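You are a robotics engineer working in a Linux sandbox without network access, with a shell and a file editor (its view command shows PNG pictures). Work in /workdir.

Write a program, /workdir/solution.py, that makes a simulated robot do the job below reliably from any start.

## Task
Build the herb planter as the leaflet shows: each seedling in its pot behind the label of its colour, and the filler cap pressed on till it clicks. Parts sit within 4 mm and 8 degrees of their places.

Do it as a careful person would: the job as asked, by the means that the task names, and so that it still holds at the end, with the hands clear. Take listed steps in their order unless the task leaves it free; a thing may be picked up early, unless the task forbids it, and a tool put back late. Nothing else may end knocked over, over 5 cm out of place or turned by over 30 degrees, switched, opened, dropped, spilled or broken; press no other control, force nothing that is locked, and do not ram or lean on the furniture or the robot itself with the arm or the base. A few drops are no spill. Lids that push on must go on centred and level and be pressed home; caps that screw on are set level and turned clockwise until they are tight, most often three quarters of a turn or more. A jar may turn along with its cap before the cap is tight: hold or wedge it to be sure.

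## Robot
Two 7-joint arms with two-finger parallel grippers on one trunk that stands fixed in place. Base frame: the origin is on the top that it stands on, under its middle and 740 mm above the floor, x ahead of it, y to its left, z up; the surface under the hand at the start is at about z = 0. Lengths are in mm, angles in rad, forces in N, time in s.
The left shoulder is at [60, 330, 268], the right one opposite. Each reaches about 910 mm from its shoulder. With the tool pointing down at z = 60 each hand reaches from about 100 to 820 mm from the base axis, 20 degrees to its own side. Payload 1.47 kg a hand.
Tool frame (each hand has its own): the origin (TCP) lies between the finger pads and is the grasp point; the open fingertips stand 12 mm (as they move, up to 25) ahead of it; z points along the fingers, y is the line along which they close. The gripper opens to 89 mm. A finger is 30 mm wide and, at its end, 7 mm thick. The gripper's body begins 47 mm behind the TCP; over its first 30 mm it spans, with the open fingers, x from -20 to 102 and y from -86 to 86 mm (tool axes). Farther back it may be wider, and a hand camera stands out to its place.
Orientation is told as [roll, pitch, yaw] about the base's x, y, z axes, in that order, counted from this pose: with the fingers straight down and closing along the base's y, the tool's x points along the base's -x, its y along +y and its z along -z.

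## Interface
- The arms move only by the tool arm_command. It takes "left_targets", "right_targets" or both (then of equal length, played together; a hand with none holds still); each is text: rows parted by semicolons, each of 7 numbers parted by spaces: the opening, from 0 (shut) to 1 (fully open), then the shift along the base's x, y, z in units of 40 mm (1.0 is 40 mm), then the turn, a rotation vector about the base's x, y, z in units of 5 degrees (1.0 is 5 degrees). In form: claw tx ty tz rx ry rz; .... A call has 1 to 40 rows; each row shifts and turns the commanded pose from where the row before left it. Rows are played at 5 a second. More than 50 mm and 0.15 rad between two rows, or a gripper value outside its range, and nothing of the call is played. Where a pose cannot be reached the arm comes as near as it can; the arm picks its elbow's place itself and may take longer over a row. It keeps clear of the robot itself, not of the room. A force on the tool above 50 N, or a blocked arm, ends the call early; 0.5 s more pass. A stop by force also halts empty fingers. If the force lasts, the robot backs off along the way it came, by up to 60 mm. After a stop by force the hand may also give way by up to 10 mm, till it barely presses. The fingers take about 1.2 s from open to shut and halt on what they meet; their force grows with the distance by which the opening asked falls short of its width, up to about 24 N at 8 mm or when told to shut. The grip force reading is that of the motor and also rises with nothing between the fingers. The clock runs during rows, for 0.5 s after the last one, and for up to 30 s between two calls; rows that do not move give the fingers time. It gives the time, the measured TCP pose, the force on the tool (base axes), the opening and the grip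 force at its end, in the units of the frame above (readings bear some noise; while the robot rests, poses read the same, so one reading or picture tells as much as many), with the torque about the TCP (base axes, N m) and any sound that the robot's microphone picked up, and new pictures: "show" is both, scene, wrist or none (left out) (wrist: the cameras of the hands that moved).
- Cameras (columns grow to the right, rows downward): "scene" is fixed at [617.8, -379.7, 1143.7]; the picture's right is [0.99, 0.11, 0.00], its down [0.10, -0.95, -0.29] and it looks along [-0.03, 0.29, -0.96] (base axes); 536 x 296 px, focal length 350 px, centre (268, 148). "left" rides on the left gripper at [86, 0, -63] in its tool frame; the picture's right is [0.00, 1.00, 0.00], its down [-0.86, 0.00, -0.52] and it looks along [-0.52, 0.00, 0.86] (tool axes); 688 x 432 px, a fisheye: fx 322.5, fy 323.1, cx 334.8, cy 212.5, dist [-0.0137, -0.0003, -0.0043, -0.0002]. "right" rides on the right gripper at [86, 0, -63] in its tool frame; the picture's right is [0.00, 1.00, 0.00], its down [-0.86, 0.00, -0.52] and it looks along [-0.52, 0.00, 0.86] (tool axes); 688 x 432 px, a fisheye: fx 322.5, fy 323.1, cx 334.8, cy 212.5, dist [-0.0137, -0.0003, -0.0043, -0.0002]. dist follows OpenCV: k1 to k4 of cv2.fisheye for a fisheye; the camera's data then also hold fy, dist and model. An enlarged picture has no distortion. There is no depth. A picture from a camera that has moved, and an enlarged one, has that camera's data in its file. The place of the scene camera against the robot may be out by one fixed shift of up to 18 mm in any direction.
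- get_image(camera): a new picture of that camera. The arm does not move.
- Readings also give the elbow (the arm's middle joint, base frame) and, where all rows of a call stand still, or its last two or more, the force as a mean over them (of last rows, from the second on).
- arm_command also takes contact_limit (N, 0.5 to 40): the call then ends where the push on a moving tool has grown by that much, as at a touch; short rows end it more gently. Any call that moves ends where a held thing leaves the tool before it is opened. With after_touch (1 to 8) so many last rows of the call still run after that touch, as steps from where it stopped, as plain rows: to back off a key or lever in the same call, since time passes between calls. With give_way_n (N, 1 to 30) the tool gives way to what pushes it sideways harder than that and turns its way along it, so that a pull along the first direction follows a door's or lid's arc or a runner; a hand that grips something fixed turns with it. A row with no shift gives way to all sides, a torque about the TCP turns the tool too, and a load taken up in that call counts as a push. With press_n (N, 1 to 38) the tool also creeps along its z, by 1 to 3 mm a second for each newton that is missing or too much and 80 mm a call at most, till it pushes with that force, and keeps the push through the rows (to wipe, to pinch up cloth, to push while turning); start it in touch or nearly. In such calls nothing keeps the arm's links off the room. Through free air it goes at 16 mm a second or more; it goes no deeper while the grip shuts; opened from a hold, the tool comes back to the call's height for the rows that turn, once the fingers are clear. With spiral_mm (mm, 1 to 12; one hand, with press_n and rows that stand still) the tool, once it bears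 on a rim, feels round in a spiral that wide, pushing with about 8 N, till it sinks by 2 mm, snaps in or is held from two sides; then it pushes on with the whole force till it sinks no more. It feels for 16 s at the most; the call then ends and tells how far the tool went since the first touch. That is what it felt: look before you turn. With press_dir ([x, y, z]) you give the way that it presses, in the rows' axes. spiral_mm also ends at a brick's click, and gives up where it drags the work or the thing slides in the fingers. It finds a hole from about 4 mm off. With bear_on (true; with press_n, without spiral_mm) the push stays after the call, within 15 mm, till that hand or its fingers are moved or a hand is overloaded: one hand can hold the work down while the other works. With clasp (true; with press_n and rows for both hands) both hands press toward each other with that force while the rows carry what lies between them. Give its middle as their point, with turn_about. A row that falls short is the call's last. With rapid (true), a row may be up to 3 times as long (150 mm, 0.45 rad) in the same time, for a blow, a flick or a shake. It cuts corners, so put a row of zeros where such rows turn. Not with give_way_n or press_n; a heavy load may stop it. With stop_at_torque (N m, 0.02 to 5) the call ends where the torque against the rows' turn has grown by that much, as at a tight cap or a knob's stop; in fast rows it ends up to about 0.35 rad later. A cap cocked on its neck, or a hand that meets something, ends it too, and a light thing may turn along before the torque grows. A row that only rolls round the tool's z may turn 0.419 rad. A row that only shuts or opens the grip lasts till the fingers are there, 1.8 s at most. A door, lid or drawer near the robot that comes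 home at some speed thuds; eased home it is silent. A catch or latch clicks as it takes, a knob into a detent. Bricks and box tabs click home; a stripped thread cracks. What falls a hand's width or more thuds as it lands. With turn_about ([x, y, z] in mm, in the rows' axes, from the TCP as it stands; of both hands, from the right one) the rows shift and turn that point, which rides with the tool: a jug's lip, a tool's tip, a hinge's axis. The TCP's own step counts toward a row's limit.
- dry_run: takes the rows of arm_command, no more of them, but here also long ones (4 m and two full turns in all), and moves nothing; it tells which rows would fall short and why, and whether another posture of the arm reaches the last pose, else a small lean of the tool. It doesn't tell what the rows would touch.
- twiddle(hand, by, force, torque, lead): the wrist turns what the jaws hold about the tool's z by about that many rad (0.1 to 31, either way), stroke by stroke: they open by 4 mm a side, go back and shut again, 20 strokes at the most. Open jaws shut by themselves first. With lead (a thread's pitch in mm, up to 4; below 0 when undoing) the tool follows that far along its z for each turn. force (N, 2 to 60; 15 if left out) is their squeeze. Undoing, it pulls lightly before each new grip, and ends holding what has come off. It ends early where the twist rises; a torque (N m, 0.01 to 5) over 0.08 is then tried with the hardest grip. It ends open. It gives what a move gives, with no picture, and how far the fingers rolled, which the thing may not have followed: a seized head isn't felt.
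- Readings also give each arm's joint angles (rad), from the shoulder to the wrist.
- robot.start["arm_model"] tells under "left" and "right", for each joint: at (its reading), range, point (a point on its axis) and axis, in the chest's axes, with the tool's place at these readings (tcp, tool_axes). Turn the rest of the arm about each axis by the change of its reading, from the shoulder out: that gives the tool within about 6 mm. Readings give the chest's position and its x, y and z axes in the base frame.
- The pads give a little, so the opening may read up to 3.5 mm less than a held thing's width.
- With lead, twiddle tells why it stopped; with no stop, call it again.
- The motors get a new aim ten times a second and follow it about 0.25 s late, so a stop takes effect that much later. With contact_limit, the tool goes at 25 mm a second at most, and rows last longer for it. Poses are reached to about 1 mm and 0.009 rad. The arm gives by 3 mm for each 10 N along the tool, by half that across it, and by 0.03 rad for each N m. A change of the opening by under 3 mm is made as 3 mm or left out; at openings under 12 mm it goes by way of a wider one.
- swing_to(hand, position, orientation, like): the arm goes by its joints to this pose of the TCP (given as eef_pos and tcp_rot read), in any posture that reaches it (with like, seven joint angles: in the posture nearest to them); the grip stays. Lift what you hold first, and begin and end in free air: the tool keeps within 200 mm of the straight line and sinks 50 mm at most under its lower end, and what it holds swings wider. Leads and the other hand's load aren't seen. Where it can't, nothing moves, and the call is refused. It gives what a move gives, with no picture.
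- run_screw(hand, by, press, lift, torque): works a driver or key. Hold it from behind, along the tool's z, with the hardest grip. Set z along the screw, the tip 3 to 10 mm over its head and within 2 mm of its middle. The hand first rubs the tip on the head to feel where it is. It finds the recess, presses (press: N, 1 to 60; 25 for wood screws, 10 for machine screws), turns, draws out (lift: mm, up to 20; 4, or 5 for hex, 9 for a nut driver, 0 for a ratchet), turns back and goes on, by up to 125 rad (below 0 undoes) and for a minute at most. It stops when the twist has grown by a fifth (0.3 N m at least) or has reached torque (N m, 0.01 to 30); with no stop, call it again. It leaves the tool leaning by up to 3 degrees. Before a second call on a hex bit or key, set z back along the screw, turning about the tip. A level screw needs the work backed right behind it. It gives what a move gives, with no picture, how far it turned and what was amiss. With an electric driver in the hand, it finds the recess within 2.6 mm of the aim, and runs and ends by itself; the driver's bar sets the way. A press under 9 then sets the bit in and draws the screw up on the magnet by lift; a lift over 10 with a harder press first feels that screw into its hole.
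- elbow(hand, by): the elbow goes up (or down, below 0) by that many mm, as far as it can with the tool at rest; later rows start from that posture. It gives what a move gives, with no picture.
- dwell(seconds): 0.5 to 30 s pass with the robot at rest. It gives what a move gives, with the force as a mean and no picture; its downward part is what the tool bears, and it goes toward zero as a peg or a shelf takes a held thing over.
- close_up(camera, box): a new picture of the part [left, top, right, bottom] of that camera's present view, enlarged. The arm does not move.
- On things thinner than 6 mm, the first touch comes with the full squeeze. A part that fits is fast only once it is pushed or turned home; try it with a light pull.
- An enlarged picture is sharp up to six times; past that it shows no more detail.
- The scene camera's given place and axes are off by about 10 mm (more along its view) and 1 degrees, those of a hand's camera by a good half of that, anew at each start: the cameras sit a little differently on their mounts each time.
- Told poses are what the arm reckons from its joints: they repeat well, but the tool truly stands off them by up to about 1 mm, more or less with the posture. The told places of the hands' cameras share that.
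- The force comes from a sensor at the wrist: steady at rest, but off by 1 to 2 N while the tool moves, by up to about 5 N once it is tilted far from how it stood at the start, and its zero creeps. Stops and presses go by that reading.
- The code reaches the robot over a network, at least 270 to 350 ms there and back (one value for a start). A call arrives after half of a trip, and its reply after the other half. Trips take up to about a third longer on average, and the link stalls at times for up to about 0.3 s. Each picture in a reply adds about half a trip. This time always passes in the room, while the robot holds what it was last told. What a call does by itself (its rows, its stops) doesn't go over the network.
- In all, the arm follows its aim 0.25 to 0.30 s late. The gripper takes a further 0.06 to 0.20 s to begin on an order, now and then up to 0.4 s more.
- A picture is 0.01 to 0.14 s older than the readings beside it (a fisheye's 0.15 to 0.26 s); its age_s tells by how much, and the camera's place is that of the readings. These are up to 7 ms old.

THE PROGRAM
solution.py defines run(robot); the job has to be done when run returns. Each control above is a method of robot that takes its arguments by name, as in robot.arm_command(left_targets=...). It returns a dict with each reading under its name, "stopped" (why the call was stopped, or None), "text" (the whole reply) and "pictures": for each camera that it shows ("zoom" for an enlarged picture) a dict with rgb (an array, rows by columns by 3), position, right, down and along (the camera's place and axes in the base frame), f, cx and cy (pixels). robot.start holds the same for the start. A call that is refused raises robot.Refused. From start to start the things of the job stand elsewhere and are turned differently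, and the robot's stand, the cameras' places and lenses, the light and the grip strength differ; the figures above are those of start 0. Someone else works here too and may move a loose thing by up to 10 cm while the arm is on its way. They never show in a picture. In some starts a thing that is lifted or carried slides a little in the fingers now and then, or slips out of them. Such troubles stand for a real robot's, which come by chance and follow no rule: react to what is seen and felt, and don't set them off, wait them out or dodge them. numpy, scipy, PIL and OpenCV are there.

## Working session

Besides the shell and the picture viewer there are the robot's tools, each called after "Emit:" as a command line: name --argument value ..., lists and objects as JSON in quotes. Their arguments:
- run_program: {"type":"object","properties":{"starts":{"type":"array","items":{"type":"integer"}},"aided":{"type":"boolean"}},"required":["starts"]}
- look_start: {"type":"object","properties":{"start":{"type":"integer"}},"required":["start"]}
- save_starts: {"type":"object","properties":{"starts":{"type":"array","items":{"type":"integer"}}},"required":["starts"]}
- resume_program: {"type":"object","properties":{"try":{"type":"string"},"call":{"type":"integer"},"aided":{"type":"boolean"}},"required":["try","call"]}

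Start 0 reads:
clock: 0.0
left_eef_pos: [384.1, 77.3, 347.1]
left_tcp_rot: [0.002, 0.0, 0.0]
left_contact_force: [0.0, 0.0, 0.0]
left_moment: [0.0, 0.0, 0.0]
left_gripper_width: 88.9
left_grip_force: 0.1
left_joint angles: [0.695, -0.227, -0.028, 1.939, -0.009, 1.429, -2.471]
left_elbow: [49.0, 340.9, 565.0]
right_eef_pos: [496.7, -354.7, 282.4]
right_tcp_rot: [0.0, 0.0, 0.002]
right_contact_force: [0.0, 0.0, 0.0]
right_moment: [0.0, 0.0, 0.0]
right_gripper_width: 88.9
right_grip_force: 0.0
right_joint angles: [-1.393, -0.408, 1.154, 2.016, 0.384, 1.318, 2.766]
right_elbow: [90.2, -225.9, 545.0]
chest position: [-0.1, 0.1, 268.1]
chest axes: [[1.0, 0.0, 0.0], [0.0, 1.0, 0.0], [0.0, 0.0, 1.0]]
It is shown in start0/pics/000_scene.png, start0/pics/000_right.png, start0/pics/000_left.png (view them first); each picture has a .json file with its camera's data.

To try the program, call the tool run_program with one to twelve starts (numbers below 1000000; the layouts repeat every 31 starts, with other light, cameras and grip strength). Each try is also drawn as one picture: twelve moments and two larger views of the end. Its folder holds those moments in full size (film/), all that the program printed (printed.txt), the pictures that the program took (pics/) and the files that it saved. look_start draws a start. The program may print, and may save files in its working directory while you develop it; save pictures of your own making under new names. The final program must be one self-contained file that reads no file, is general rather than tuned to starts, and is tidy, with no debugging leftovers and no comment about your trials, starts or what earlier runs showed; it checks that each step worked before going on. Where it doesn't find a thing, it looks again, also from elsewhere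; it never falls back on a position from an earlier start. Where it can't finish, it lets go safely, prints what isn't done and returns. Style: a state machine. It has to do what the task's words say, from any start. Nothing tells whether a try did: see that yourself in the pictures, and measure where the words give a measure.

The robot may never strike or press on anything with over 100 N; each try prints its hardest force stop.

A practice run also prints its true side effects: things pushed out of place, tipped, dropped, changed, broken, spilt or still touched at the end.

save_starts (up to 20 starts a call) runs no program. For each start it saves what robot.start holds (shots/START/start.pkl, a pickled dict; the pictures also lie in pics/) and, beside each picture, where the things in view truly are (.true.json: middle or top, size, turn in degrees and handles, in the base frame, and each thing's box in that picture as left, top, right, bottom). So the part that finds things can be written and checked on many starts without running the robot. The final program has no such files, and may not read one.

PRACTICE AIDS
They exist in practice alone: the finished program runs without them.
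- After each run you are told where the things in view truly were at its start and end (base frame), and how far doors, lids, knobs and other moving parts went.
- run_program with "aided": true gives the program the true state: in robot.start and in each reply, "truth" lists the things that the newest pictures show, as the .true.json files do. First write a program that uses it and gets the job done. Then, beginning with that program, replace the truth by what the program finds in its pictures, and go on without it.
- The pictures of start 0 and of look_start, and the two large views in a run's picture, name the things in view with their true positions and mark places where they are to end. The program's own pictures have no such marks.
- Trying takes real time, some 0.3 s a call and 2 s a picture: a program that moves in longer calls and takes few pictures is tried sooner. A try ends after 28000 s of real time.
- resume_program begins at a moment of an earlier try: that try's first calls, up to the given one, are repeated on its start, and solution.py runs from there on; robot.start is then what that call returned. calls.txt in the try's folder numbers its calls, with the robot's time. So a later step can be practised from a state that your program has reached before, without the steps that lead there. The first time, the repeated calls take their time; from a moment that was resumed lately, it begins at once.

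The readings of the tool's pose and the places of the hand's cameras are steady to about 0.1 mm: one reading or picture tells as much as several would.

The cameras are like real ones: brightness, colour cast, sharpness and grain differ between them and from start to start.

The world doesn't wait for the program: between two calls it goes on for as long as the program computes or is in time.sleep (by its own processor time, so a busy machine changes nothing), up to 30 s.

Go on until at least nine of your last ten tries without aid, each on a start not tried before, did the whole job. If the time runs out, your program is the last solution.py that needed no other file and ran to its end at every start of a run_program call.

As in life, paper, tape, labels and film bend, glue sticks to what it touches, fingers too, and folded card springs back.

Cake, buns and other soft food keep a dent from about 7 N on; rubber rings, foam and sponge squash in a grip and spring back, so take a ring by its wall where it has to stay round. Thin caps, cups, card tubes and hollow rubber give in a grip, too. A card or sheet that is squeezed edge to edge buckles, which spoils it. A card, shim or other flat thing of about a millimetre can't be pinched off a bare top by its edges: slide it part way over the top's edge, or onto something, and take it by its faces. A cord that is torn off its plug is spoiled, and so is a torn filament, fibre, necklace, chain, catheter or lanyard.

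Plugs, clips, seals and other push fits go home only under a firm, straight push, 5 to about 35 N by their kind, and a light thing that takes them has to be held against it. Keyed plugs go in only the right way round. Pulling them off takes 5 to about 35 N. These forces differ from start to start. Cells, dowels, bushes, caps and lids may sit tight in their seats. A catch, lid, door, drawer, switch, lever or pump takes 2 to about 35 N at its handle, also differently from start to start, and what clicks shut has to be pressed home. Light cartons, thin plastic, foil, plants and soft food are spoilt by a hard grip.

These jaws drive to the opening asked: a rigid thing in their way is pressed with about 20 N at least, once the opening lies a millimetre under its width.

```bash
cd /workdir; ls -laR . | head -50; cat start0/pics/*.json; nproc; free -g; python3 -V; pip list 2>/dev/null
```

```text
.:
total 16
drwxr-xr-x  4 agent agent 4096 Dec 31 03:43 .
drwxr-xr-x 22 root  root  4096 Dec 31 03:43 ..
drwxr-xr-x  2 agent agent 4096 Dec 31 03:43 pics
drwxr-xr-x  3 agent agent 4096 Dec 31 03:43 start0

./pics:
total 8
drwxr-xr-x 2 agent agent 4096 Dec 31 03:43 .
drwxr-xr-x 4 agent agent 4096 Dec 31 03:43 ..

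./start0:
total 12
drwxr-xr-x 3 agent agent 4096 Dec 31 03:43 .
drwxr-xr-x 4 agent agent 4096 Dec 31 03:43 ..
drwxr-xr-x 2 agent agent 4096 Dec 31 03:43 pics

./start0/pics:
total 1228
drwxr-xr-x 2 agent agent   4096 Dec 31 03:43 .
drwxr-xr-x 3 agent agent   4096 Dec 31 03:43 ..
-rw-r--r-- 1 agent agent    271 Jan  1  1970 000_left.json
-rw-r--r-- 1 agent agent 467524 Jan  1  1970 000_left.png
-rw-r--r-- 1 agent agent    271 Jan  1  1970 000_right.json
-rw-r--r-- 1 agent agent 476253 Jan  1  1970 000_right.png
-rw-r--r-- 1 agent agent    195 Jan  1  1970 000_scene.json
-rw-r--r-- 1 agent agent 285954 Jan  1  1970 000_scene.png
{"position": [298.1, 78.3, 408.8], "right": [-0.0003, 1.0, 0.0021], "down": [0.8561, -0.0009, 0.5167], "along": [0.5167, 0.0021, -0.8561], "f": 322.5, "cx": 334.8, "cy": 212.5, "fy": 323.1, "dist": [-0.0137, -0.0003, -0.0043, -0.0002], "model": "fisheye", "age_s": 0.181}{"position": [410.4, -355.2, 345.4], "right": [-0.0007, 1.0, 0.0008], "down": [0.8568, 0.0002, 0.5156], "along": [0.5156, 0.001, -0.8568], "f": 322.5, "cx": 334.8, "cy": 212.5, "fy": 323.1, "dist": [-0.0137, -0.0003, -0.0043, -0.0002], "model": "fisheye", "age_s": 0.236}{"position": [617.8, -379.7, 1143.7], "right": [0.994, 0.1095, 0.0], "down": [0.1048, -0.9519, -0.2879], "along": [-0.0315, 0.2861, -0.9577], "f": 349.6, "cx": 268.0, "cy": 148.0, "age_s": 0.038}2
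               total        used        free      shared  buff/cache   available
Mem:               3           0           3           0           0           3
Swap:              0           0           0
Python 3.13.15
```

View /workdir/start0/pics/000_scene.png

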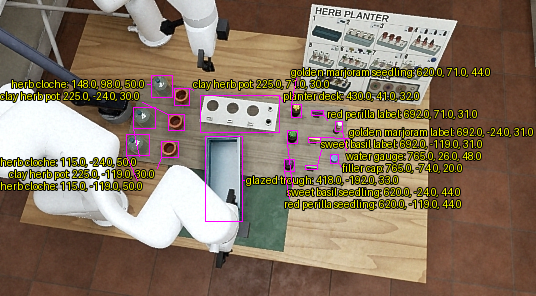

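View /workdir/start0/pics/000_right.png

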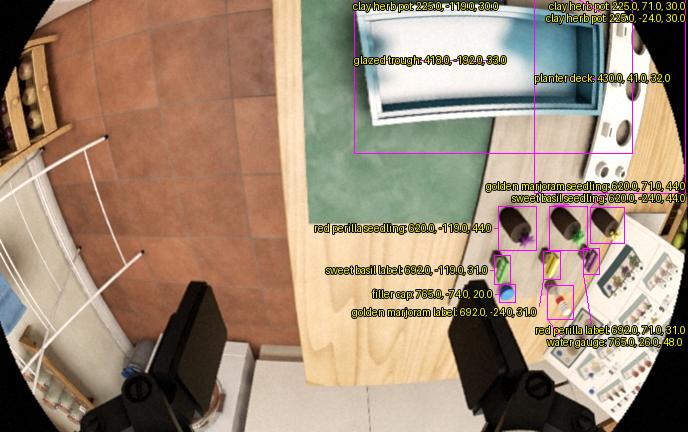

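View /workdir/start0/pics/000_left.png

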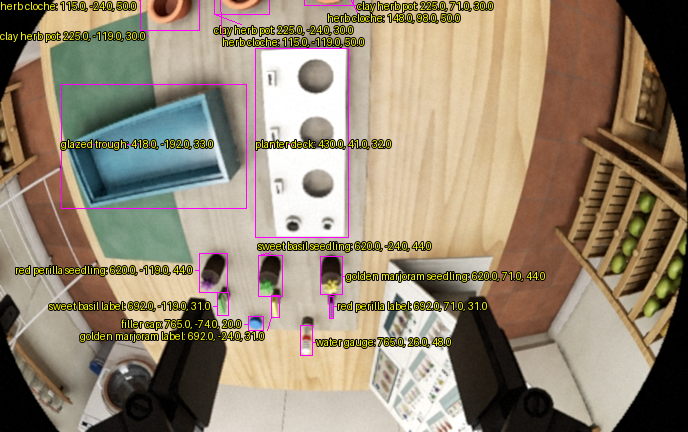

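Emit:
save_starts --starts '[0,1,2,3,4,5,6,7,8,9,10,11,12,13,14,15,16,17,18,19]'

```text
shots/0: start.pkl, pics/000_scene.true.json, pics/000_right.true.json, pics/000_left.true.json
shots/1: start.pkl, pics/000_scene.true.json, pics/000_right.true.json, pics/000_left.true.json
shots/2: start.pkl, pics/000_scene.true.json, pics/000_right.true.json, pics/000_left.true.json
shots/3: start.pkl, pics/000_scene.true.json, pics/000_right.true.json, pics/000_left.true.json
shots/4: start.pkl, pics/000_scene.true.json, pics/000_right.true.json, pics/000_left.true.json
shots/5: start.pkl, pics/000_scene.true.json, pics/000_right.true.json, pics/000_left.true.json
shots/6: start.pkl, pics/000_scene.true.json, pics/000_right.true.json, pics/000_left.true.json
shots/7: start.pkl, pics/000_scene.true.json, pics/000_right.true.json, pics/000_left.true.json
shots/8: start.pkl, pics/000_scene.true.json, pics/000_right.true.json, pics/000_left.true.json
shots/9: start.pkl, pics/000_scene.true.json, pics/000_right.true.json, pics/000_left.true.json
shots/10: start.pkl, pics/000_scene.true.json, pics/000_right.true.json, pics/000_left.true.json
shots/11: start.pkl, pics/000_scene.true.json, pics/000_right.true.json, pics/000_left.true.json
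shots/12: start.pkl, pics/000_scene.true.json, pics/000_right.true.json, pics/000_left.true.json
shots/13: start.pkl, pics/000_scene.true.json, pics/000_right.true.json, pics/000_left.true.json
shots/14: start.pkl, pics/000_scene.true.json, pics/000_right.true.json, pics/000_left.true.json
shots/15: start.pkl, pics/000_scene.true.json, pics/000_right.true.json, pics/000_left.true.json
shots/16: start.pkl, pics/000_scene.true.json, pics/000_right.true.json, pics/000_left.true.json
shots/17: start.pkl, pics/000_scene.true.json, pics/000_right.true.json, pics/000_left.true.json
shots/18: start.pkl, pics/000_scene.true.json, pics/000_right.true.json, pics/000_left.true.json
shots/19: start.pkl, pics/000_scene.true.json, pics/000_right.true.json, pics/000_left.true.json
```

Emit:
look_start --start 1

```text
clock: 0.0
left_eef_pos: [384.8, 72.1, 362.4]
left_tcp_rot: [-0.002, 0.0, 0.0]
left_contact_force: [0.0, 0.0, 0.0]
left_moment: [0.0, 0.0, 0.0]
left_gripper_width: 88.8
left_grip_force: 0.1
left_joint angles: [0.812, -0.211, -0.122, 1.88, -0.026, 1.471, -2.447]
left_elbow: [57.0, 342.0, 565.0]
right_eef_pos: [377.2, -267.8, 340.6]
right_tcp_rot: [0.0, -0.002, 0.002]
right_contact_force: [0.0, 0.0, 0.0]
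right_moment: [0.0, 0.0, 0.0]
right_gripper_width: 88.8
right_grip_force: 0.0
right_joint angles: [1.276, -0.792, -0.703, 2.175, -0.48, 1.618, -2.428]
right_elbow: [40.1, -512.0, 501.9]
chest position: [0.1, 0.1, 268.0]
chest axes: [[1.0, 0.0004, 0.0], [-0.0004, 1.0, 0.0], [0.0, 0.0, 1.0]]
pictures: runs/002_start1/pics/000_scene.png, runs/002_start1/pics/000_right.png, runs/002_start1/pics/000_left.png
```

```bash
cd /workdir; ls -R shots/0 runs; cat shots/0/pics/000_scene.true.json; python3 -c "
import pickle
d=pickle.load(open('shots/0/start.pkl','rb'))
for k,v in d.items():
    if k=='pictures':
        for c,p in v.items(): print(c,{a:(b if a!='rgb' else b.shape) for a,b in p.items()})
    else: print(k,':',v)
"; python3 -c "
import numpy,scipy,cv2,PIL;print(numpy.__version__,scipy.__version__,cv2.__version__,PIL.__version__)
import matplotlib"
```

```text
runs:
002_start1

runs/002_start1:
pics

runs/002_start1/pics:
000_left.json
000_left.png
000_right.json
000_right.png
000_scene.json
000_scene.png

shots/0:
pics
start.pkl

shots/0/pics:
000_left.json
000_left.png
000_left.true.json
000_right.json
000_right.png
000_right.true.json
000_scene.json
000_scene.png
000_scene.true.json
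{"time_s": 0.0, "things": [{"name": "glazed trough", "centre": [418.0, -192.0, 33.0], "size": [272.0, 112.0, 49.0], "yaw": 99.0, "tilt": 3, "foot_top_z": [0.0, 66.0], "box": [205, 136, 242, 221]}, {"name": "planter deck", "centre": [430.0, 41.0, 32.0], "size": [258.0, 98.0, 20.0], "yaw": 0.0, "tilt": 0, "foot_top_z": [22.0, 42.0], "box": [200, 95, 279, 132]}, {"name": "clay herb pot", "centre": [225.0, 71.0, 30.0], "size": [49.0, 49.0, 40.0], "yaw": 0.0, "tilt": 0, "foot_top_z": [10.0, 50.0], "box": [174, 88, 189, 105]}, {"name": "sweet basil seedling", "centre": [620.0, -24.0, 44.0], "size": [32.0, 32.0, 68.0], "yaw": 0.0, "tilt": 0, "foot_top_z": [10.0, 78.0], "box": [287, 130, 297, 143]}, {"name": "sweet basil label", "centre": [692.0, -119.0, 31.0], "size": [38.0, 6.0, 42.0], "yaw": 0.0, "tilt": 0, "foot_top_z": [10.0, 52.0], "box": [305, 165, 317, 169]}, {"name": "herb cloche", "centre": [148.0, 98.0, 50.0], "size": [56.0, 56.0, 80.0], "yaw": 40.0, "tilt": 0, "foot_top_z": [10.0, 90.0], "box": [151, 75, 172, 97]}, {"name": "clay herb pot", "centre": [225.0, -24.0, 30.0], "size": [49.0, 49.0, 40.0], "yaw": 0.0, "tilt": 0, "foot_top_z": [10.0, 50.0], "box": [168, 114, 184, 130]}, {"name": "red perilla seedling", "centre": [620.0, -119.0, 44.0], "size": [32.0, 32.0, 68.0], "yaw": 0.0, "tilt": 0, "foot_top_z": [10.0, 78.0], "box": [284, 159, 294, 171]}, {"name": "red perilla label", "centre": [692.0, 71.0, 31.0], "size": [38.0, 6.0, 42.0], "yaw": 0.0, "tilt": 0, "foot_top_z": [10.0, 52.0], "box": [311, 110, 323, 115]}, {"name": "herb cloche", "centre": [115.0, -24.0, 50.0], "size": [56.0, 56.0, 80.0], "yaw": 0.0, "tilt": 0, "foot_top_z": [10.0, 90.0], "box": [133, 107, 155, 128]}, {"name": "clay herb pot", "centre": [225.0, -119.0, 30.0], "size": [49.0, 49.0, 40.0], "yaw":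 0.0, "tilt": 0, "foot_top_z": [10.0, 50.0], "box": [161, 141, 178, 157]}, {"name": "golden marjoram seedling", "centre": [620.0, 71.0, 44.0], "size": [32.0, 32.0, 68.0], "yaw": 0.0, "tilt": 0, "foot_top_z": [10.0, 78.0], "box": [291, 104, 301, 117]}, {"name": "golden marjoram label", "centre": [692.0, -24.0, 31.0], "size": [38.0, 6.0, 42.0], "yaw": 0.0, "tilt": 0, "foot_top_z": [10.0, 52.0], "box": [308, 137, 320, 142]}, {"name": "herb cloche", "centre": [115.0, -119.0, 50.0], "size": [56.0, 56.0, 80.0], "yaw": 0.0, "tilt": 0, "foot_top_z": [10.0, 90.0], "box": [126, 134, 149, 155]}, {"name": "water gauge", "centre": [765.0, 26.0, 48.0], "size": [15.0, 15.0, 76.0], "yaw": 0.0, "tilt": 0, "foot_top_z": [10.0, 86.0], "box": [335, 121, 342, 131]}, {"name": "filler cap", "centre": [765.0, -74.0, 20.0], "size": [26.0, 26.0, 19.0], "yaw": 0.0, "tilt": 0, "foot_top_z": [10.0, 29.0], "box": [330, 154, 338, 163]}]}stopped : None
text : clock: 0.0
left_eef_pos: [384.1, 77.3, 347.1]
left_tcp_rot: [0.002, 0.0, 0.0]
left_contact_force: [0.0, 0.0, 0.0]
left_moment: [0.0, 0.0, 0.0]
left_gripper_width: 88.9
left_grip_force: 0.1
left_joint angles: [0.695, -0.227, -0.028, 1.939, -0.009, 1.429, -2.471]
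left_elbow: [49.0, 340.9, 565.0]
right_eef_pos: [496.7, -354.7, 282.4]
right_tcp_rot: [0.0, 0.0, 0.002]
right_contact_force: [0.0, 0.0, 0.0]
right_moment: [0.0, 0.0, 0.0]
right_gripper_width: 88.9
right_grip_force: 0.0
right_joint angles: [-1.393, -0.408, 1.154, 2.016, 0.384, 1.318, 2.766]
right_elbow: [90.2, -225.9, 545.0]
chest position: [-0.1, 0.1, 268.1]
chest axes: [[1.0, 0.0, 0.0], [0.0, 1.0, 0.0], [0.0, 0.0, 1.0]]
clock : 0.0
left_eef_pos : [384.1, 77.3, 347.1]
left_tcp_rot : [0.002, 0.0, 0.0]
left_contact_force : [0.0, 0.0, 0.0]
left_moment : [0.0, 0.0, 0.0]
left_gripper_width : 88.9
left_grip_force : 0.1
left_joint angles : [0.695, -0.227, -0.028, 1.939, -0.009, 1.429, -2.471]
left_elbow : [49.0, 340.9, 565.0]
right_eef_pos : [496.7, -354.7, 282.4]
right_tcp_rot : [0.0, 0.0, 0.002]
right_contact_force : [0.0, 0.0, 0.0]
right_moment : [0.0, 0.0, 0.0]
right_gripper_width : 88.9
right_grip_force : 0.0
right_joint angles : [-1.393, -0.408, 1.154, 2.016, 0.384, 1.318, 2.766]
right_elbow : [90.2, -225.9, 545.0]
chest position : [-0.1, 0.1, 268.1]
chest axes : [[1.0, 0.0, 0.0], [0.0, 1.0, 0.0], [0.0, 0.0, 1.0]]
scene {'position': array([ 617.8, -379.7, 1143.7]), 'right': array([0.994 , 0.1095, 0.    ]), 'down': array([ 0.1048, -0.9519, -0.2879]), 'along': array([-0.0315,  0.2861, -0.9577]), 'f': 349.6, 'cx': 268.0, 'cy': 148.0, 'age_s': 0.038, 'rgb': (296, 536, 3)}
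right {'position': array([ 410.4, -355.2,  345.4]), 'right': array([-7.e-04,  1.e+00,  8.e-04]), 'down': array([8.568e-01, 2.000e-04, 5.156e-01]), 'along': array([ 0.5156,  0.001 , -0.8568]), 'f': 322.5, 'cx': 334.8, 'cy': 212.5, 'fy': 323.1, 'dist': array([-0.0137, -0.0003, -0.0043, -0.0002]), 'model': 'fisheye', 'age_s': 0.236, 'rgb': (432, 688, 3)}
left {'position': array([298.1,  78.3, 408.8]), 'right': array([-3.0e-04,  1.0e+00,  2.1e-03]), 'down': array([ 0.8561, -0.0009,  0.5167]), 'along': array([ 0.5167,  0.0021, -0.8561]), 'f': 322.5, 'cx': 334.8, 'cy': 212.5, 'fy': 323.1, 'dist': array([-0.0137, -0.0003, -0.0043, -0.0002]), 'model': 'fisheye', 'age_s': 0.181, 'rgb': (432, 688, 3)}
arm_model : {'left': {'at': [0.69482, -0.22759, -0.02775, 1.93958, -0.00785, 1.42977, -2.47208], 'range': [[-3.05433, 3.05433], [-2.02458, 2.05949], [-3.05433, 3.05433], [-0.05236, 3.15905], [-3.05433, 3.05433], [-1.65806, 3.10669], [-3.05433, 3.05433]], 'point': [[60.0, 330.0, 0.0], [60.0, 330.0, 0.0], [9.2, 372.3, 285.5], [49.4, 340.7, 297.3], [324.4, 124.1, 325.8], [324.4, 124.1, 325.8], [384.1, 77.1, 228.8]], 'axis': [[0.0, 0.0, -1.0], [0.6403, 0.7682, 0.0], [0.1733, -0.1444, -0.9742], [0.6192, 0.7852, -0.0063], [-0.7769, 0.6137, 0.1408], [0.6201, 0.7845, 0.0016], [-0.0008, -0.0013, 1.0]], 'slides': [False, False, False, False, False, False, False], 'tcp': [384.2, 77.3, 79.0], 'tool_axes': [[-1.0, -0.0006, -0.0008], [-0.0006, 1.0, 0.0013], [0.0008, 0.0013, -1.0]]}, 'right': {'at': [-1.39365, -0.40788, 1.15331, 2.01638, 0.38345, 1.31772, 2.76704], 'range': [[-3.05433, 3.05433], [-2.02458, 2.05949], [-3.05433, 3.05433], [-0.05236, 3.15905], [-3.05433, 3.05433], [-1.65806, 3.10669], [-3.05433, 3.05433]], 'point': [[60.0, -330.0, 0.0], [60.0, -330.0, 0.0], [39.5, -215.6, 269.0], [90.2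, -226.4, 277.4], [426.2, -327.0, 261.2], [426.2, -327.0, 261.2], [497.0, -354.8, 164.2]], 'axis': [[0.0, 0.0, 1.0], [0.9843, 0.1763, 0.0], [-0.0699, 0.3905, 0.918], [0.2513, 0.8974, -0.3626], [0.9013, -0.3535, -0.2505], [0.3651, 0.931, -0.0004], [-0.0003, -0.0003, -1.0]], 'slides': [False, False, False, False, False, False, False], 'tcp': [496.9, -354.8, 14.4], 'tool_axes': [[-1.0, -0.0009, 0.0003], [-0.0009, 1.0, -0.0003], [-0.0003, -0.0003, -1.0]]}}
2.3.5 1.16.1 4.12.0 12.3.0Traceback (most recent call last):
  File "<string>", line 3, in <module>
    import matplotlib
ModuleNotFoundError: No module named 'matplotlib'
```

View /workdir/runs/002_start1/pics/000_scene.png

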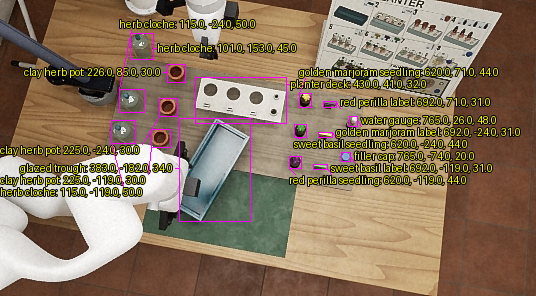

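```bash
cd /workdir; cat > tools_truth.py <<'E'
import json,sys,glob
for s in map(int,sys.argv[1:]):
    seen={}
    for c in ['scene','left','right']:
        for t in json.load(open(f'shots/{s}/pics/000_{c}.true.json'))['things']:
            seen[(t['name'],tuple(t['centre']))]=t
    print('--',s)
    for k in sorted(seen):
        t=seen[k]; print('   ',t['name'],t['centre'],t['size'],t['yaw'],t['tilt'],t['foot_top_z'],{a:b for a,b in t.items() if a not in('name','centre','size','yaw','tilt','foot_top_z','box')} or '')
E
python3 tools_truth.py 0 1 2 3 4 5 6 7
python3 -c "
import cv2,numpy as np
ims=[cv2.imread(f'shots/{s}/pics/000_scene.png') for s in range(20)]
print([i.shape for i in ims])
for k in range(2):
  rows=[np.hstack([cv2.resize(i,(536,296)) for i in ims[k*9+r*3:k*9+r*3+3]]) for r in range(3)]
  cv2.imwrite(f'pics/scenes{k}.png',np.vstack(rows))
"
```

```text
-- 0
    clay herb pot [225.0, -119.0, 30.0] [49.0, 49.0, 40.0] 0.0 0 [10.0, 50.0] 
    clay herb pot [225.0, -24.0, 30.0] [49.0, 49.0, 40.0] 0.0 0 [10.0, 50.0] 
    clay herb pot [225.0, 71.0, 30.0] [49.0, 49.0, 40.0] 0.0 0 [10.0, 50.0] 
    filler cap [765.0, -74.0, 20.0] [26.0, 26.0, 19.0] 0.0 0 [10.0, 29.0] 
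    glazed trough [418.0, -192.0, 33.0] [272.0, 112.0, 49.0] 99.0 3 [0.0, 66.0] 
    golden marjoram label [692.0, -24.0, 31.0] [38.0, 6.0, 42.0] 0.0 0 [10.0, 52.0] 
    golden marjoram seedling [620.0, 71.0, 44.0] [32.0, 32.0, 68.0] 0.0 0 [10.0, 78.0] 
    herb cloche [115.0, -119.0, 50.0] [56.0, 56.0, 80.0] 0.0 0 [10.0, 90.0] 
    herb cloche [115.0, -24.0, 50.0] [56.0, 56.0, 80.0] 0.0 0 [10.0, 90.0] 
    herb cloche [148.0, 98.0, 50.0] [56.0, 56.0, 80.0] 40.0 0 [10.0, 90.0] 
    planter deck [430.0, 41.0, 32.0] [258.0, 98.0, 20.0] 0.0 0 [22.0, 42.0] 
    red perilla label [692.0, 71.0, 31.0] [38.0, 6.0, 42.0] 0.0 0 [10.0, 52.0] 
    red perilla seedling [620.0, -119.0, 44.0] [32.0, 32.0, 68.0] 0.0 0 [10.0, 78.0] 
    sweet basil label [692.0, -119.0, 31.0] [38.0, 6.0, 42.0] 0.0 0 [10.0, 52.0] 
    sweet basil seedling [620.0, -24.0, 44.0] [32.0, 32.0, 68.0] 0.0 0 [10.0, 78.0] 
    water gauge [765.0, 26.0, 48.0] [15.0, 15.0, 76.0] 0.0 0 [10.0, 86.0] 
-- 1
    clay herb pot [225.0, -119.0, 30.0] [49.0, 49.0, 40.0] 0.0 0 [10.0, 50.0] 
    clay herb pot [225.0, -24.0, 30.0] [49.0, 49.0, 40.0] 0.0 0 [10.0, 50.0] 
    clay herb pot [226.0, 85.0, 30.0] [49.0, 49.0, 40.0] -40.0 0 [10.0, 50.0] 
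    filler cap [765.0, -74.0, 20.0] [26.0, 26.0, 19.0] 0.0 0 [10.0, 29.0] 
    glazed trough [383.0, -182.0, 34.0] [272.0, 112.0, 49.0] -110.0 4 [0.0, 67.0] 
    golden marjoram label [692.0, -24.0, 31.0] [38.0, 6.0, 42.0] 0.0 0 [10.0, 52.0] 
    golden marjoram seedling [620.0, 71.0, 44.0] [32.0, 32.0, 68.0] 0.0 0 [10.0, 78.0] 
    herb cloche [101.0, 153.0, 45.0] [56.0, 56.0, 80.0] -169.0 11 [-1.0, 90.0] 
    herb cloche [115.0, -119.0, 50.0] [56.0, 56.0, 80.0] 0.0 0 [10.0, 90.0] 
    herb cloche [115.0, -24.0, 50.0] [56.0, 56.0, 80.0] 0.0 0 [10.0, 90.0] 
    planter deck [430.0, 41.0, 32.0] [258.0, 98.0, 20.0] 0.0 0 [22.0, 42.0] 
    red perilla label [692.0, 71.0, 31.0] [38.0, 6.0, 42.0] 0.0 0 [10.0, 52.0] 
    red perilla seedling [620.0, -119.0, 44.0] [32.0, 32.0, 68.0] 0.0 0 [10.0, 78.0] 
    sweet basil label [692.0, -119.0, 31.0] [38.0, 6.0, 42.0] 0.0 0 [10.0, 52.0] 
    sweet basil seedling [620.0, -24.0, 44.0] [32.0, 32.0, 68.0] 0.0 0 [10.0, 78.0] 
    water gauge [765.0, 26.0, 48.0] [15.0, 15.0, 76.0] 0.0 0 [10.0, 86.0] 
-- 2
    clay herb pot [225.0, -119.0, 30.0] [49.0, 49.0, 40.0] 0.0 0 [10.0, 50.0] 
    clay herb pot [225.0, -24.0, 30.0] [49.0, 49.0, 40.0] 0.0 0 [10.0, 50.0] 
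    clay herb pot [225.0, 71.0, 30.0] [49.0, 49.0, 40.0] 0.0 0 [10.0, 50.0] 
    filler cap [765.0, -74.0, 20.0] [26.0, 26.0, 19.0] 0.0 0 [10.0, 29.0] 
    glazed trough [430.0, -96.0, 35.0] [272.0, 112.0, 49.0] 0.0 0 [10.0, 59.0] 
    golden marjoram label [692.0, -24.0, 31.0] [38.0, 6.0, 42.0] 0.0 0 [10.0, 52.0] 
    golden marjoram seedling [620.0, 71.0, 44.0] [32.0, 32.0, 68.0] 0.0 0 [10.0, 78.0] 
    herb cloche [58.0, -200.0, 40.0] [56.0, 56.0, 80.0] -10.0 0 [0.0, 80.0] 
    herb cloche [114.0, 116.0, 50.0] [56.0, 56.0, 80.0] -66.0 0 [10.0, 90.0] 
    herb cloche [115.0, -24.0, 50.0] [56.0, 56.0, 80.0] 0.0 0 [10.0, 90.0] 
    planter deck [430.0, 41.0, 32.0] [258.0, 98.0, 20.0] 0.0 0 [22.0, 42.0] 
    red perilla label [692.0, 71.0, 31.0] [38.0, 6.0, 42.0] 0.0 0 [10.0, 52.0] 
    red perilla seedling [620.0, -119.0, 44.0] [32.0, 32.0, 68.0] 0.0 0 [10.0, 78.0] 
    sweet basil label [692.0, -119.0, 31.0] [38.0, 6.0, 42.0] 0.0 0 [10.0, 52.0] 
    sweet basil seedling [620.0, -24.0, 44.0] [32.0, 32.0, 68.0] 0.0 0 [10.0, 78.0] 
    water gauge [765.0, 26.0, 48.0] [15.0, 15.0, 76.0] 0.0 0 [10.0, 86.0] 
-- 3
    clay herb pot [225.0, -119.0, 30.0] [49.0, 49.0, 40.0] 0.0 0 [10.0, 50.0] 
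    clay herb pot [225.0, -24.0, 30.0] [49.0, 49.0, 40.0] 0.0 0 [10.0, 50.0] 
    clay herb pot [225.0, 71.0, 30.0] [49.0, 49.0, 40.0] 0.0 0 [10.0, 50.0] 
    filler cap [779.0, -73.0, 20.0] [26.0, 26.0, 19.0] -54.0 0 [10.0, 29.0] 
    glazed trough [430.0, -96.0, 35.0] [272.0, 112.0, 49.0] 0.0 0 [10.0, 59.0] 
    golden marjoram label [692.0, -24.0, 31.0] [38.0, 6.0, 42.0] 0.0 0 [10.0, 52.0] 
    golden marjoram seedling [620.0, 71.0, 44.0] [32.0, 32.0, 68.0] 0.0 0 [10.0, 78.0] 
    herb cloche [115.0, -119.0, 50.0] [56.0, 56.0, 80.0] 0.0 0 [10.0, 90.0] 
    herb cloche [115.0, -24.0, 50.0] [56.0, 56.0, 80.0] 0.0 0 [10.0, 90.0] 
    herb cloche [138.0, 101.0, 50.0] [56.0, 56.0, 80.0] 4.0 0 [10.0, 90.0] 
    planter deck [430.0, 41.0, 32.0] [258.0, 98.0, 20.0] 0.0 0 [22.0, 42.0] 
    red perilla label [692.0, 71.0, 31.0] [38.0, 6.0, 42.0] 0.0 0 [10.0, 52.0] 
    red perilla seedling [620.0, -119.0, 44.0] [32.0, 32.0, 68.0] 0.0 0 [10.0, 78.0] 
    sweet basil label [692.0, -119.0, 31.0] [38.0, 6.0, 42.0] 0.0 0 [10.0, 52.0] 
    sweet basil seedling [603.0, -14.0, 44.0] [32.0, 32.0, 68.0] -27.0 0 [10.0, 78.0] 
    water gauge [765.0, 26.0, 48.0] [15.0, 15.0, 76.0] 0.0 0 [10.0, 86.0] 
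-- 4
    clay herb pot [225.0, -119.0, 30.0] [49.0, 49.0, 40.0] 0.0 0 [10.0, 50.0] 
    clay herb pot [225.0, -24.0, 30.0] [49.0, 49.0, 40.0] 0.0 0 [10.0, 50.0] 
    clay herb pot [225.0, 71.0, 30.0] [49.0, 49.0, 40.0] 0.0 0 [10.0, 50.0] 
    filler cap [765.0, -74.0, 20.0] [26.0, 26.0, 19.0] 0.0 0 [10.0, 29.0] 
    glazed trough [416.0, -184.0, 34.0] [272.0, 112.0, 49.0] -83.0 4 [0.0, 67.0] 
    golden marjoram label [692.0, -24.0, 31.0] [38.0, 6.0, 42.0] 0.0 0 [10.0, 52.0] 
    golden marjoram seedling [635.0, 86.0, 44.0] [32.0, 32.0, 68.0] -165.0 0 [10.0, 78.0] 
    herb cloche [75.0, 152.0, 45.0] [56.0, 56.0, 80.0] 83.0 11 [-1.0, 90.0] 
    herb cloche [115.0, -119.0, 50.0] [56.0, 56.0, 80.0] 0.0 0 [10.0, 90.0] 
    herb cloche [115.0, 71.0, 50.0] [56.0, 56.0, 80.0] 0.0 0 [10.0, 90.0] 
    planter deck [430.0, 41.0, 32.0] [258.0, 98.0, 20.0] 0.0 0 [22.0, 42.0] 
    red perilla label [692.0, 71.0, 31.0] [38.0, 6.0, 42.0] 0.0 0 [10.0, 52.0] 
    red perilla seedling [620.0, -119.0, 44.0] [32.0, 32.0, 68.0] 0.0 0 [10.0, 78.0] 
    sweet basil label [692.0, -119.0, 31.0] [38.0, 6.0, 42.0] 0.0 0 [10.0, 52.0] 
    sweet basil seedling [620.0, -24.0, 44.0] [32.0, 32.0, 68.0] 0.0 0 [10.0, 78.0] 
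    water gauge [765.0, 26.0, 48.0] [15.0, 15.0, 76.0] 0.0 0 [10.0, 86.0] 
-- 5
    clay herb pot [225.0, -119.0, 30.0] [49.0, 49.0, 40.0] 0.0 0 [10.0, 50.0] 
    clay herb pot [225.0, -24.0, 30.0] [49.0, 49.0, 40.0] 0.0 0 [10.0, 50.0] 
    clay herb pot [225.0, 71.0, 30.0] [49.0, 49.0, 40.0] 0.0 0 [10.0, 50.0] 
    filler cap [765.0, -74.0, 20.0] [26.0, 26.0, 19.0] 0.0 0 [10.0, 29.0] 
    glazed trough [378.0, -171.0, 34.0] [272.0, 112.0, 49.0] 84.0 4 [0.0, 69.0] 
    golden marjoram label [692.0, -24.0, 31.0] [38.0, 6.0, 42.0] 0.0 0 [10.0, 52.0] 
    golden marjoram seedling [607.0, 75.0, 44.0] [32.0, 32.0, 68.0] -156.0 0 [10.0, 78.0] 
    herb cloche [59.0, 154.0, 44.0] [56.0, 56.0, 80.0] 46.0 11 [-2.0, 91.0] 
    herb cloche [115.0, -24.0, 50.0] [56.0, 56.0, 80.0] 0.0 0 [10.0, 90.0] 
    herb cloche [171.0, -216.0, 40.0] [56.0, 56.0, 80.0] 0.0 0 [0.0, 80.0] 
    planter deck [430.0, 41.0, 32.0] [258.0, 98.0, 20.0] 0.0 0 [22.0, 42.0] 
    red perilla label [692.0, 71.0, 31.0] [38.0, 6.0, 42.0] 0.0 0 [10.0, 52.0] 
    red perilla seedling [620.0, -119.0, 44.0] [32.0, 32.0, 68.0] 0.0 0 [10.0, 78.0] 
    sweet basil label [692.0, -119.0, 31.0] [38.0, 6.0, 42.0] 0.0 0 [10.0, 52.0] 
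    sweet basil seedling [620.0, -24.0, 44.0] [32.0, 32.0, 68.0] 0.0 0 [10.0, 78.0] 
    water gauge [765.0, 26.0, 48.0] [15.0, 15.0, 76.0] 0.0 0 [10.0, 86.0] 
-- 6
    clay herb pot [225.0, -119.0, 30.0] [49.0, 49.0, 40.0] 0.0 0 [10.0, 50.0] 
    clay herb pot [225.0, -24.0, 30.0] [49.0, 49.0, 40.0] 0.0 0 [10.0, 50.0] 
    clay herb pot [225.0, 71.0, 30.0] [49.0, 49.0, 40.0] 0.0 0 [10.0, 50.0] 
    filler cap [741.0, -83.0, 20.0] [26.0, 26.0, 19.0] 83.0 0 [10.0, 29.0] 
    glazed trough [430.0, -96.0, 35.0] [272.0, 112.0, 49.0] 0.0 0 [10.0, 59.0] 
    golden marjoram label [692.0, -24.0, 31.0] [38.0, 6.0, 42.0] 0.0 0 [10.0, 52.0] 
    golden marjoram seedling [620.0, 71.0, 44.0] [32.0, 32.0, 68.0] 0.0 0 [10.0, 78.0] 
    herb cloche [115.0, -119.0, 50.0] [56.0, 56.0, 80.0] 0.0 0 [10.0, 90.0] 
    herb cloche [140.0, 65.0, 50.0] [56.0, 56.0, 80.0] 153.0 0 [10.0, 90.0] 
    herb cloche [155.0, 154.0, 45.0] [56.0, 56.0, 80.0] -2.0 11 [0.0, 89.0] 
    planter deck [430.0, 41.0, 32.0] [258.0, 98.0, 20.0] 0.0 0 [22.0, 42.0] 
    red perilla label [692.0, 71.0, 31.0] [38.0, 6.0, 42.0] 0.0 0 [10.0, 52.0] 
    red perilla seedling [620.0, -119.0, 44.0] [32.0, 32.0, 68.0] 0.0 0 [10.0, 78.0] 
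    sweet basil label [692.0, -119.0, 31.0] [38.0, 6.0, 42.0] 0.0 0 [10.0, 52.0] 
    sweet basil seedling [620.0, -24.0, 44.0] [32.0, 32.0, 68.0] 0.0 0 [10.0, 78.0] 
    water gauge [765.0, 26.0, 48.0] [15.0, 15.0, 76.0] 0.0 0 [10.0, 86.0] 
-- 7
    clay herb pot [225.0, -119.0, 30.0] [49.0, 49.0, 40.0] 0.0 0 [10.0, 50.0] 
    clay herb pot [225.0, -24.0, 30.0] [49.0, 49.0, 40.0] 0.0 0 [10.0, 50.0] 
    clay herb pot [225.0, 71.0, 30.0] [49.0, 49.0, 40.0] 0.0 0 [10.0, 50.0] 
    filler cap [717.0, -71.0, 20.0] [26.0, 26.0, 19.0] 7.0 0 [10.0, 29.0] 
    glazed trough [398.0, -188.0, 33.0] [272.0, 112.0, 49.0] -74.0 3 [0.0, 67.0] 
    golden marjoram label [692.0, -24.0, 31.0] [38.0, 6.0, 42.0] 0.0 0 [10.0, 52.0] 
    golden marjoram seedling [620.0, 71.0, 44.0] [32.0, 32.0, 68.0] 0.0 0 [10.0, 78.0] 
    herb cloche [95.0, 155.0, 44.0] [56.0, 56.0, 80.0] -78.0 11 [-1.0, 90.0] 
    herb cloche [115.0, -119.0, 50.0] [56.0, 56.0, 80.0] 0.0 0 [10.0, 90.0] 
    herb cloche [115.0, -24.0, 50.0] [56.0, 56.0, 80.0] 0.0 0 [10.0, 90.0] 
    planter deck [430.0, 41.0, 32.0] [258.0, 98.0, 20.0] 0.0 0 [22.0, 42.0] 
    red perilla label [692.0, 71.0, 31.0] [38.0, 6.0, 42.0] 0.0 0 [10.0, 52.0] 
    red perilla seedling [620.0, -119.0, 44.0] [32.0, 32.0, 68.0] 0.0 0 [10.0, 78.0] 
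    sweet basil label [692.0, -119.0, 31.0] [38.0, 6.0, 42.0] 0.0 0 [10.0, 52.0] 
    sweet basil seedling [620.0, -24.0, 44.0] [32.0, 32.0, 68.0] 0.0 0 [10.0, 78.0] 
    water gauge [765.0, 26.0, 48.0] [15.0, 15.0, 76.0] 0.0 0 [10.0, 86.0] 
[(296, 536, 3), (296, 536, 3), (296, 536, 3), (296, 536, 3), (296, 536, 3), (296, 536, 3), (296, 536, 3), (296, 536, 3), (296, 536, 3), (296, 536, 3), (296, 536, 3), (296, 536, 3), (296, 536, 3), (296, 536, 3), (296, 536, 3), (296, 536, 3), (296, 536, 3), (296, 536, 3), (296, 536, 3), (296, 536, 3)]
```

View /workdir/pics/scenes0.png

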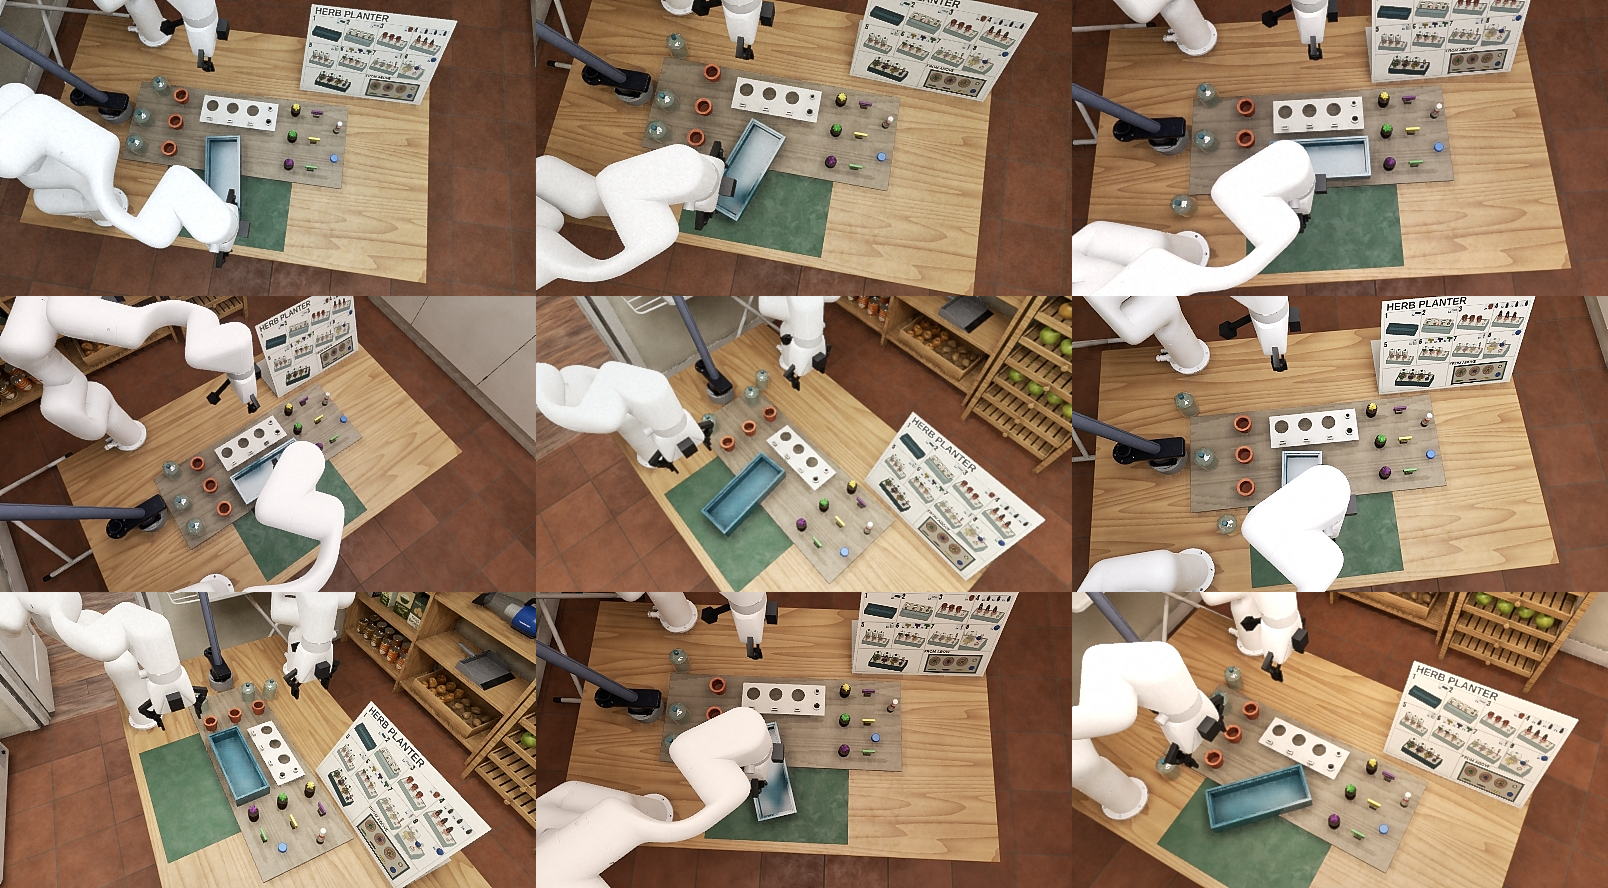

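```bash
cd /workdir; python3 tools_truth.py 8 9 10 11 12 13 14 15 16 17 18 19 | grep -v -E "\[225.0, (-119|-24|71).0, 30.0\]|\[115.0, (-119|-24|71).0, 50.0\]|\[430.0, 41.0, 32.0\]|\[765.0, 26.0, 48.0\]|\[765.0, -74.0, 20.0\]|marjoram label \[692.0, -24.0|perilla label \[692.0, 71.0|basil label \[692.0, -119.0|marjoram seedling \[620.0, 71.0|perilla seedling \[620.0, -119.0|basil seedling \[620.0, -24.0"
cat > solution.py <<'E'
import numpy as np, cv2
def run(robot):
    z=robot.close_up(camera='scene',box=[295,0,465,110])
    print(z['text'])
    for i,b in enumerate([[300,10,385,60],[375,10,460,60],[295,45,380,100],[360,55,445,110]]):
        z=robot.close_up(camera='scene',box=b)
    print({k:v for k,v in z['pictures']['zoom'].items() if k!='rgb'}, z['pictures']['zoom']['rgb'].shape)
E
```

```text
-- 8
    filler cap [745.0, -70.0, 20.0] [26.0, 26.0, 19.0] -105.0 0 [10.0, 29.0] 
    glazed trough [405.0, -156.0, 35.0] [272.0, 112.0, 49.0] 45.0 0 [10.0, 59.0] 
    golden marjoram seedling [638.0, 74.0, 44.0] [32.0, 32.0, 68.0] 170.0 0 [10.0, 78.0] 
    herb cloche [103.0, 151.0, 40.0] [56.0, 56.0, 80.0] -75.0 0 [0.0, 80.0] 
    herb cloche [122.0, -202.0, 40.0] [56.0, 56.0, 80.0] 122.0 0 [0.0, 80.0] 
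    herb cloche [130.0, 49.0, 50.0] [56.0, 56.0, 80.0] -100.0 0 [10.0, 90.0] 
-- 9
    glazed trough [392.0, -203.0, 33.0] [272.0, 112.0, 49.0] -113.0 3 [0.0, 65.0] 
    golden marjoram seedling [623.0, 90.0, 44.0] [32.0, 32.0, 68.0] -171.0 0 [10.0, 78.0] 
    herb cloche [99.0, -207.0, 40.0] [56.0, 56.0, 80.0] 154.0 0 [0.0, 80.0] 
    herb cloche [140.0, 74.0, 50.0] [56.0, 56.0, 80.0] -75.0 0 [10.0, 90.0] 
-- 10
    glazed trough [417.0, -199.0, 33.0] [272.0, 112.0, 49.0] 97.0 3 [0.0, 66.0] 
    golden marjoram seedling [638.0, 89.0, 44.0] [32.0, 32.0, 68.0] 106.0 0 [10.0, 78.0] 
    herb cloche [133.0, 116.0, 50.0] [56.0, 56.0, 80.0] -94.0 0 [10.0, 90.0] 
    sweet basil seedling [638.0, -18.0, 44.0] [32.0, 32.0, 68.0] 0.0 0 [10.0, 78.0] 
-- 11
    glazed trough [430.0, -96.0, 35.0] [272.0, 112.0, 49.0] 0.0 0 [10.0, 59.0] 
    herb cloche [118.0, -216.0, 40.0] [56.0, 56.0, 80.0] -52.0 0 [0.0, 80.0] 
    herb cloche [147.0, 118.0, 50.0] [56.0, 56.0, 80.0] -30.0 0 [10.0, 90.0] 
-- 12
    filler cap [753.0, -76.0, 20.0] [26.0, 26.0, 19.0] 99.0 0 [10.0, 29.0] 
    glazed trough [430.0, -96.0, 35.0] [272.0, 112.0, 49.0] 0.0 0 [10.0, 59.0] 
    golden marjoram seedling [628.0, 85.0, 44.0] [32.0, 32.0, 68.0] -97.0 0 [10.0, 78.0] 
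    herb cloche [59.0, 148.0, 45.0] [56.0, 56.0, 80.0] 173.0 11 [-2.0, 91.0] 
-- 13
    glazed trough [434.0, -173.0, 34.0] [272.0, 112.0, 49.0] 73.0 4 [0.0, 68.0] 
    herb cloche [126.0, 105.0, 50.0] [56.0, 56.0, 80.0] 98.0 0 [10.0, 90.0] 
    herb cloche [165.0, -210.0, 40.0] [56.0, 56.0, 80.0] 165.0 0 [0.0, 80.0] 
-- 14
    filler cap [749.0, -75.0, 20.0] [26.0, 26.0, 19.0] -171.0 0 [10.0, 29.0] 
    glazed trough [430.0, -96.0, 35.0] [272.0, 112.0, 49.0] 0.0 0 [10.0, 59.0] 
    golden marjoram seedling [621.0, 85.0, 44.0] [32.0, 32.0, 68.0] 71.0 0 [10.0, 78.0] 
    herb cloche [86.0, 224.0, 28.0] [56.0, 56.0, 80.0] 114.0 90 [-8.0, 64.0] 
-- 15
    glazed trough [430.0, -96.0, 35.0] [272.0, 112.0, 49.0] 0.0 0 [10.0, 59.0] 
    golden marjoram seedling [618.0, 86.0, 44.0] [32.0, 32.0, 68.0] 100.0 0 [10.0, 78.0] 
    herb cloche [93.0, -206.0, 40.0] [56.0, 56.0, 80.0] -134.0 0 [0.0, 80.0] 
    herb cloche [134.0, 88.0, 50.0] [56.0, 56.0, 80.0] -27.0 0 [10.0, 90.0] 
    sweet basil seedling [630.0, -25.0, 44.0] [32.0, 32.0, 68.0] -111.0 0 [10.0, 78.0] 
-- 16
    glazed trough [417.0, -218.0, 32.0] [272.0, 112.0, 49.0] 124.0 3 [0.0, 64.0] 
    golden marjoram seedling [618.0, 79.0, 44.0] [32.0, 32.0, 68.0] 29.0 0 [10.0, 78.0] 
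    herb cloche [74.0, 142.0, 45.0] [56.0, 56.0, 80.0] 94.0 13 [-1.0, 91.0] 
    herb cloche [153.0, -217.0, 40.0] [56.0, 56.0, 80.0] -70.0 0 [0.0, 80.0] 
-- 17
    clay herb pot [229.0, -115.0, 30.0] [49.0, 49.0, 40.0] 0.0 0 [10.0, 50.0] 
    clay herb pot [229.0, -20.0, 30.0] [49.0, 49.0, 40.0] 0.0 0 [10.0, 50.0] 
    clay herb pot [229.0, 75.0, 30.0] [49.0, 49.0, 40.0] 0.0 0 [10.0, 50.0] 
    filler cap [769.0, -71.0, 20.0] [26.0, 26.0, 19.0] 0.0 0 [10.0, 29.0] 
    glazed trough [434.0, -92.0, 35.0] [272.0, 112.0, 49.0] 0.0 0 [10.0, 59.0] 
    golden marjoram label [696.0, -21.0, 31.0] [38.0, 6.0, 42.0] 0.0 0 [10.0, 52.0] 
    golden marjoram seedling [606.0, 79.0, 44.0] [32.0, 32.0, 68.0] 11.0 0 [10.0, 78.0] 
    herb cloche [119.0, -115.0, 50.0] [56.0, 56.0, 80.0] 0.0 0 [10.0, 90.0] 
    herb cloche [119.0, -20.0, 50.0] [56.0, 56.0, 80.0] 0.0 0 [10.0, 90.0] 
    herb cloche [119.0, 75.0, 50.0] [56.0, 56.0, 80.0] 0.0 0 [10.0, 90.0] 
    planter deck [434.0, 45.0, 32.0] [258.0, 98.0, 20.0] 0.0 0 [22.0, 42.0] 
    red perilla label [696.0, 74.0, 31.0] [38.0, 6.0, 42.0] 0.0 0 [10.0, 52.0] 
    red perilla seedling [624.0, -115.0, 44.0] [32.0, 32.0, 68.0] 0.0 0 [10.0, 78.0] 
    sweet basil label [696.0, -116.0, 31.0] [38.0, 6.0, 42.0] 0.0 0 [10.0, 52.0] 
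    sweet basil seedling [624.0, -20.0, 44.0] [32.0, 32.0, 68.0] 0.0 0 [10.0, 78.0] 
    water gauge [769.0, 29.0, 48.0] [15.0, 15.0, 76.0] 0.0 0 [10.0, 86.0] 
-- 18
    glazed trough [430.0, -96.0, 35.0] [272.0, 112.0, 49.0] 0.0 0 [10.0, 59.0] 
    herb cloche [80.0, 148.0, 45.0] [56.0, 56.0, 80.0] 114.0 12 [-2.0, 92.0] 
    herb cloche [113.0, 49.0, 50.0] [56.0, 56.0, 80.0] 57.0 0 [10.0, 90.0] 
    herb cloche [115.0, -205.0, 40.0] [56.0, 56.0, 80.0] -162.0 0 [0.0, 80.0] 
-- 19
    glazed trough [367.0, -214.0, 32.0] [272.0, 112.0, 49.0] 96.0 3 [0.0, 64.0] 
    golden marjoram seedling [637.0, 86.0, 44.0] [32.0, 32.0, 68.0] -134.0 0 [10.0, 78.0] 
    herb cloche [122.0, 98.0, 50.0] [56.0, 56.0, 80.0] 41.0 0 [10.0, 90.0] 
    herb cloche [142.0, -218.0, 40.0] [56.0, 56.0, 80.0] 108.0 0 [0.0, 80.0] 
```

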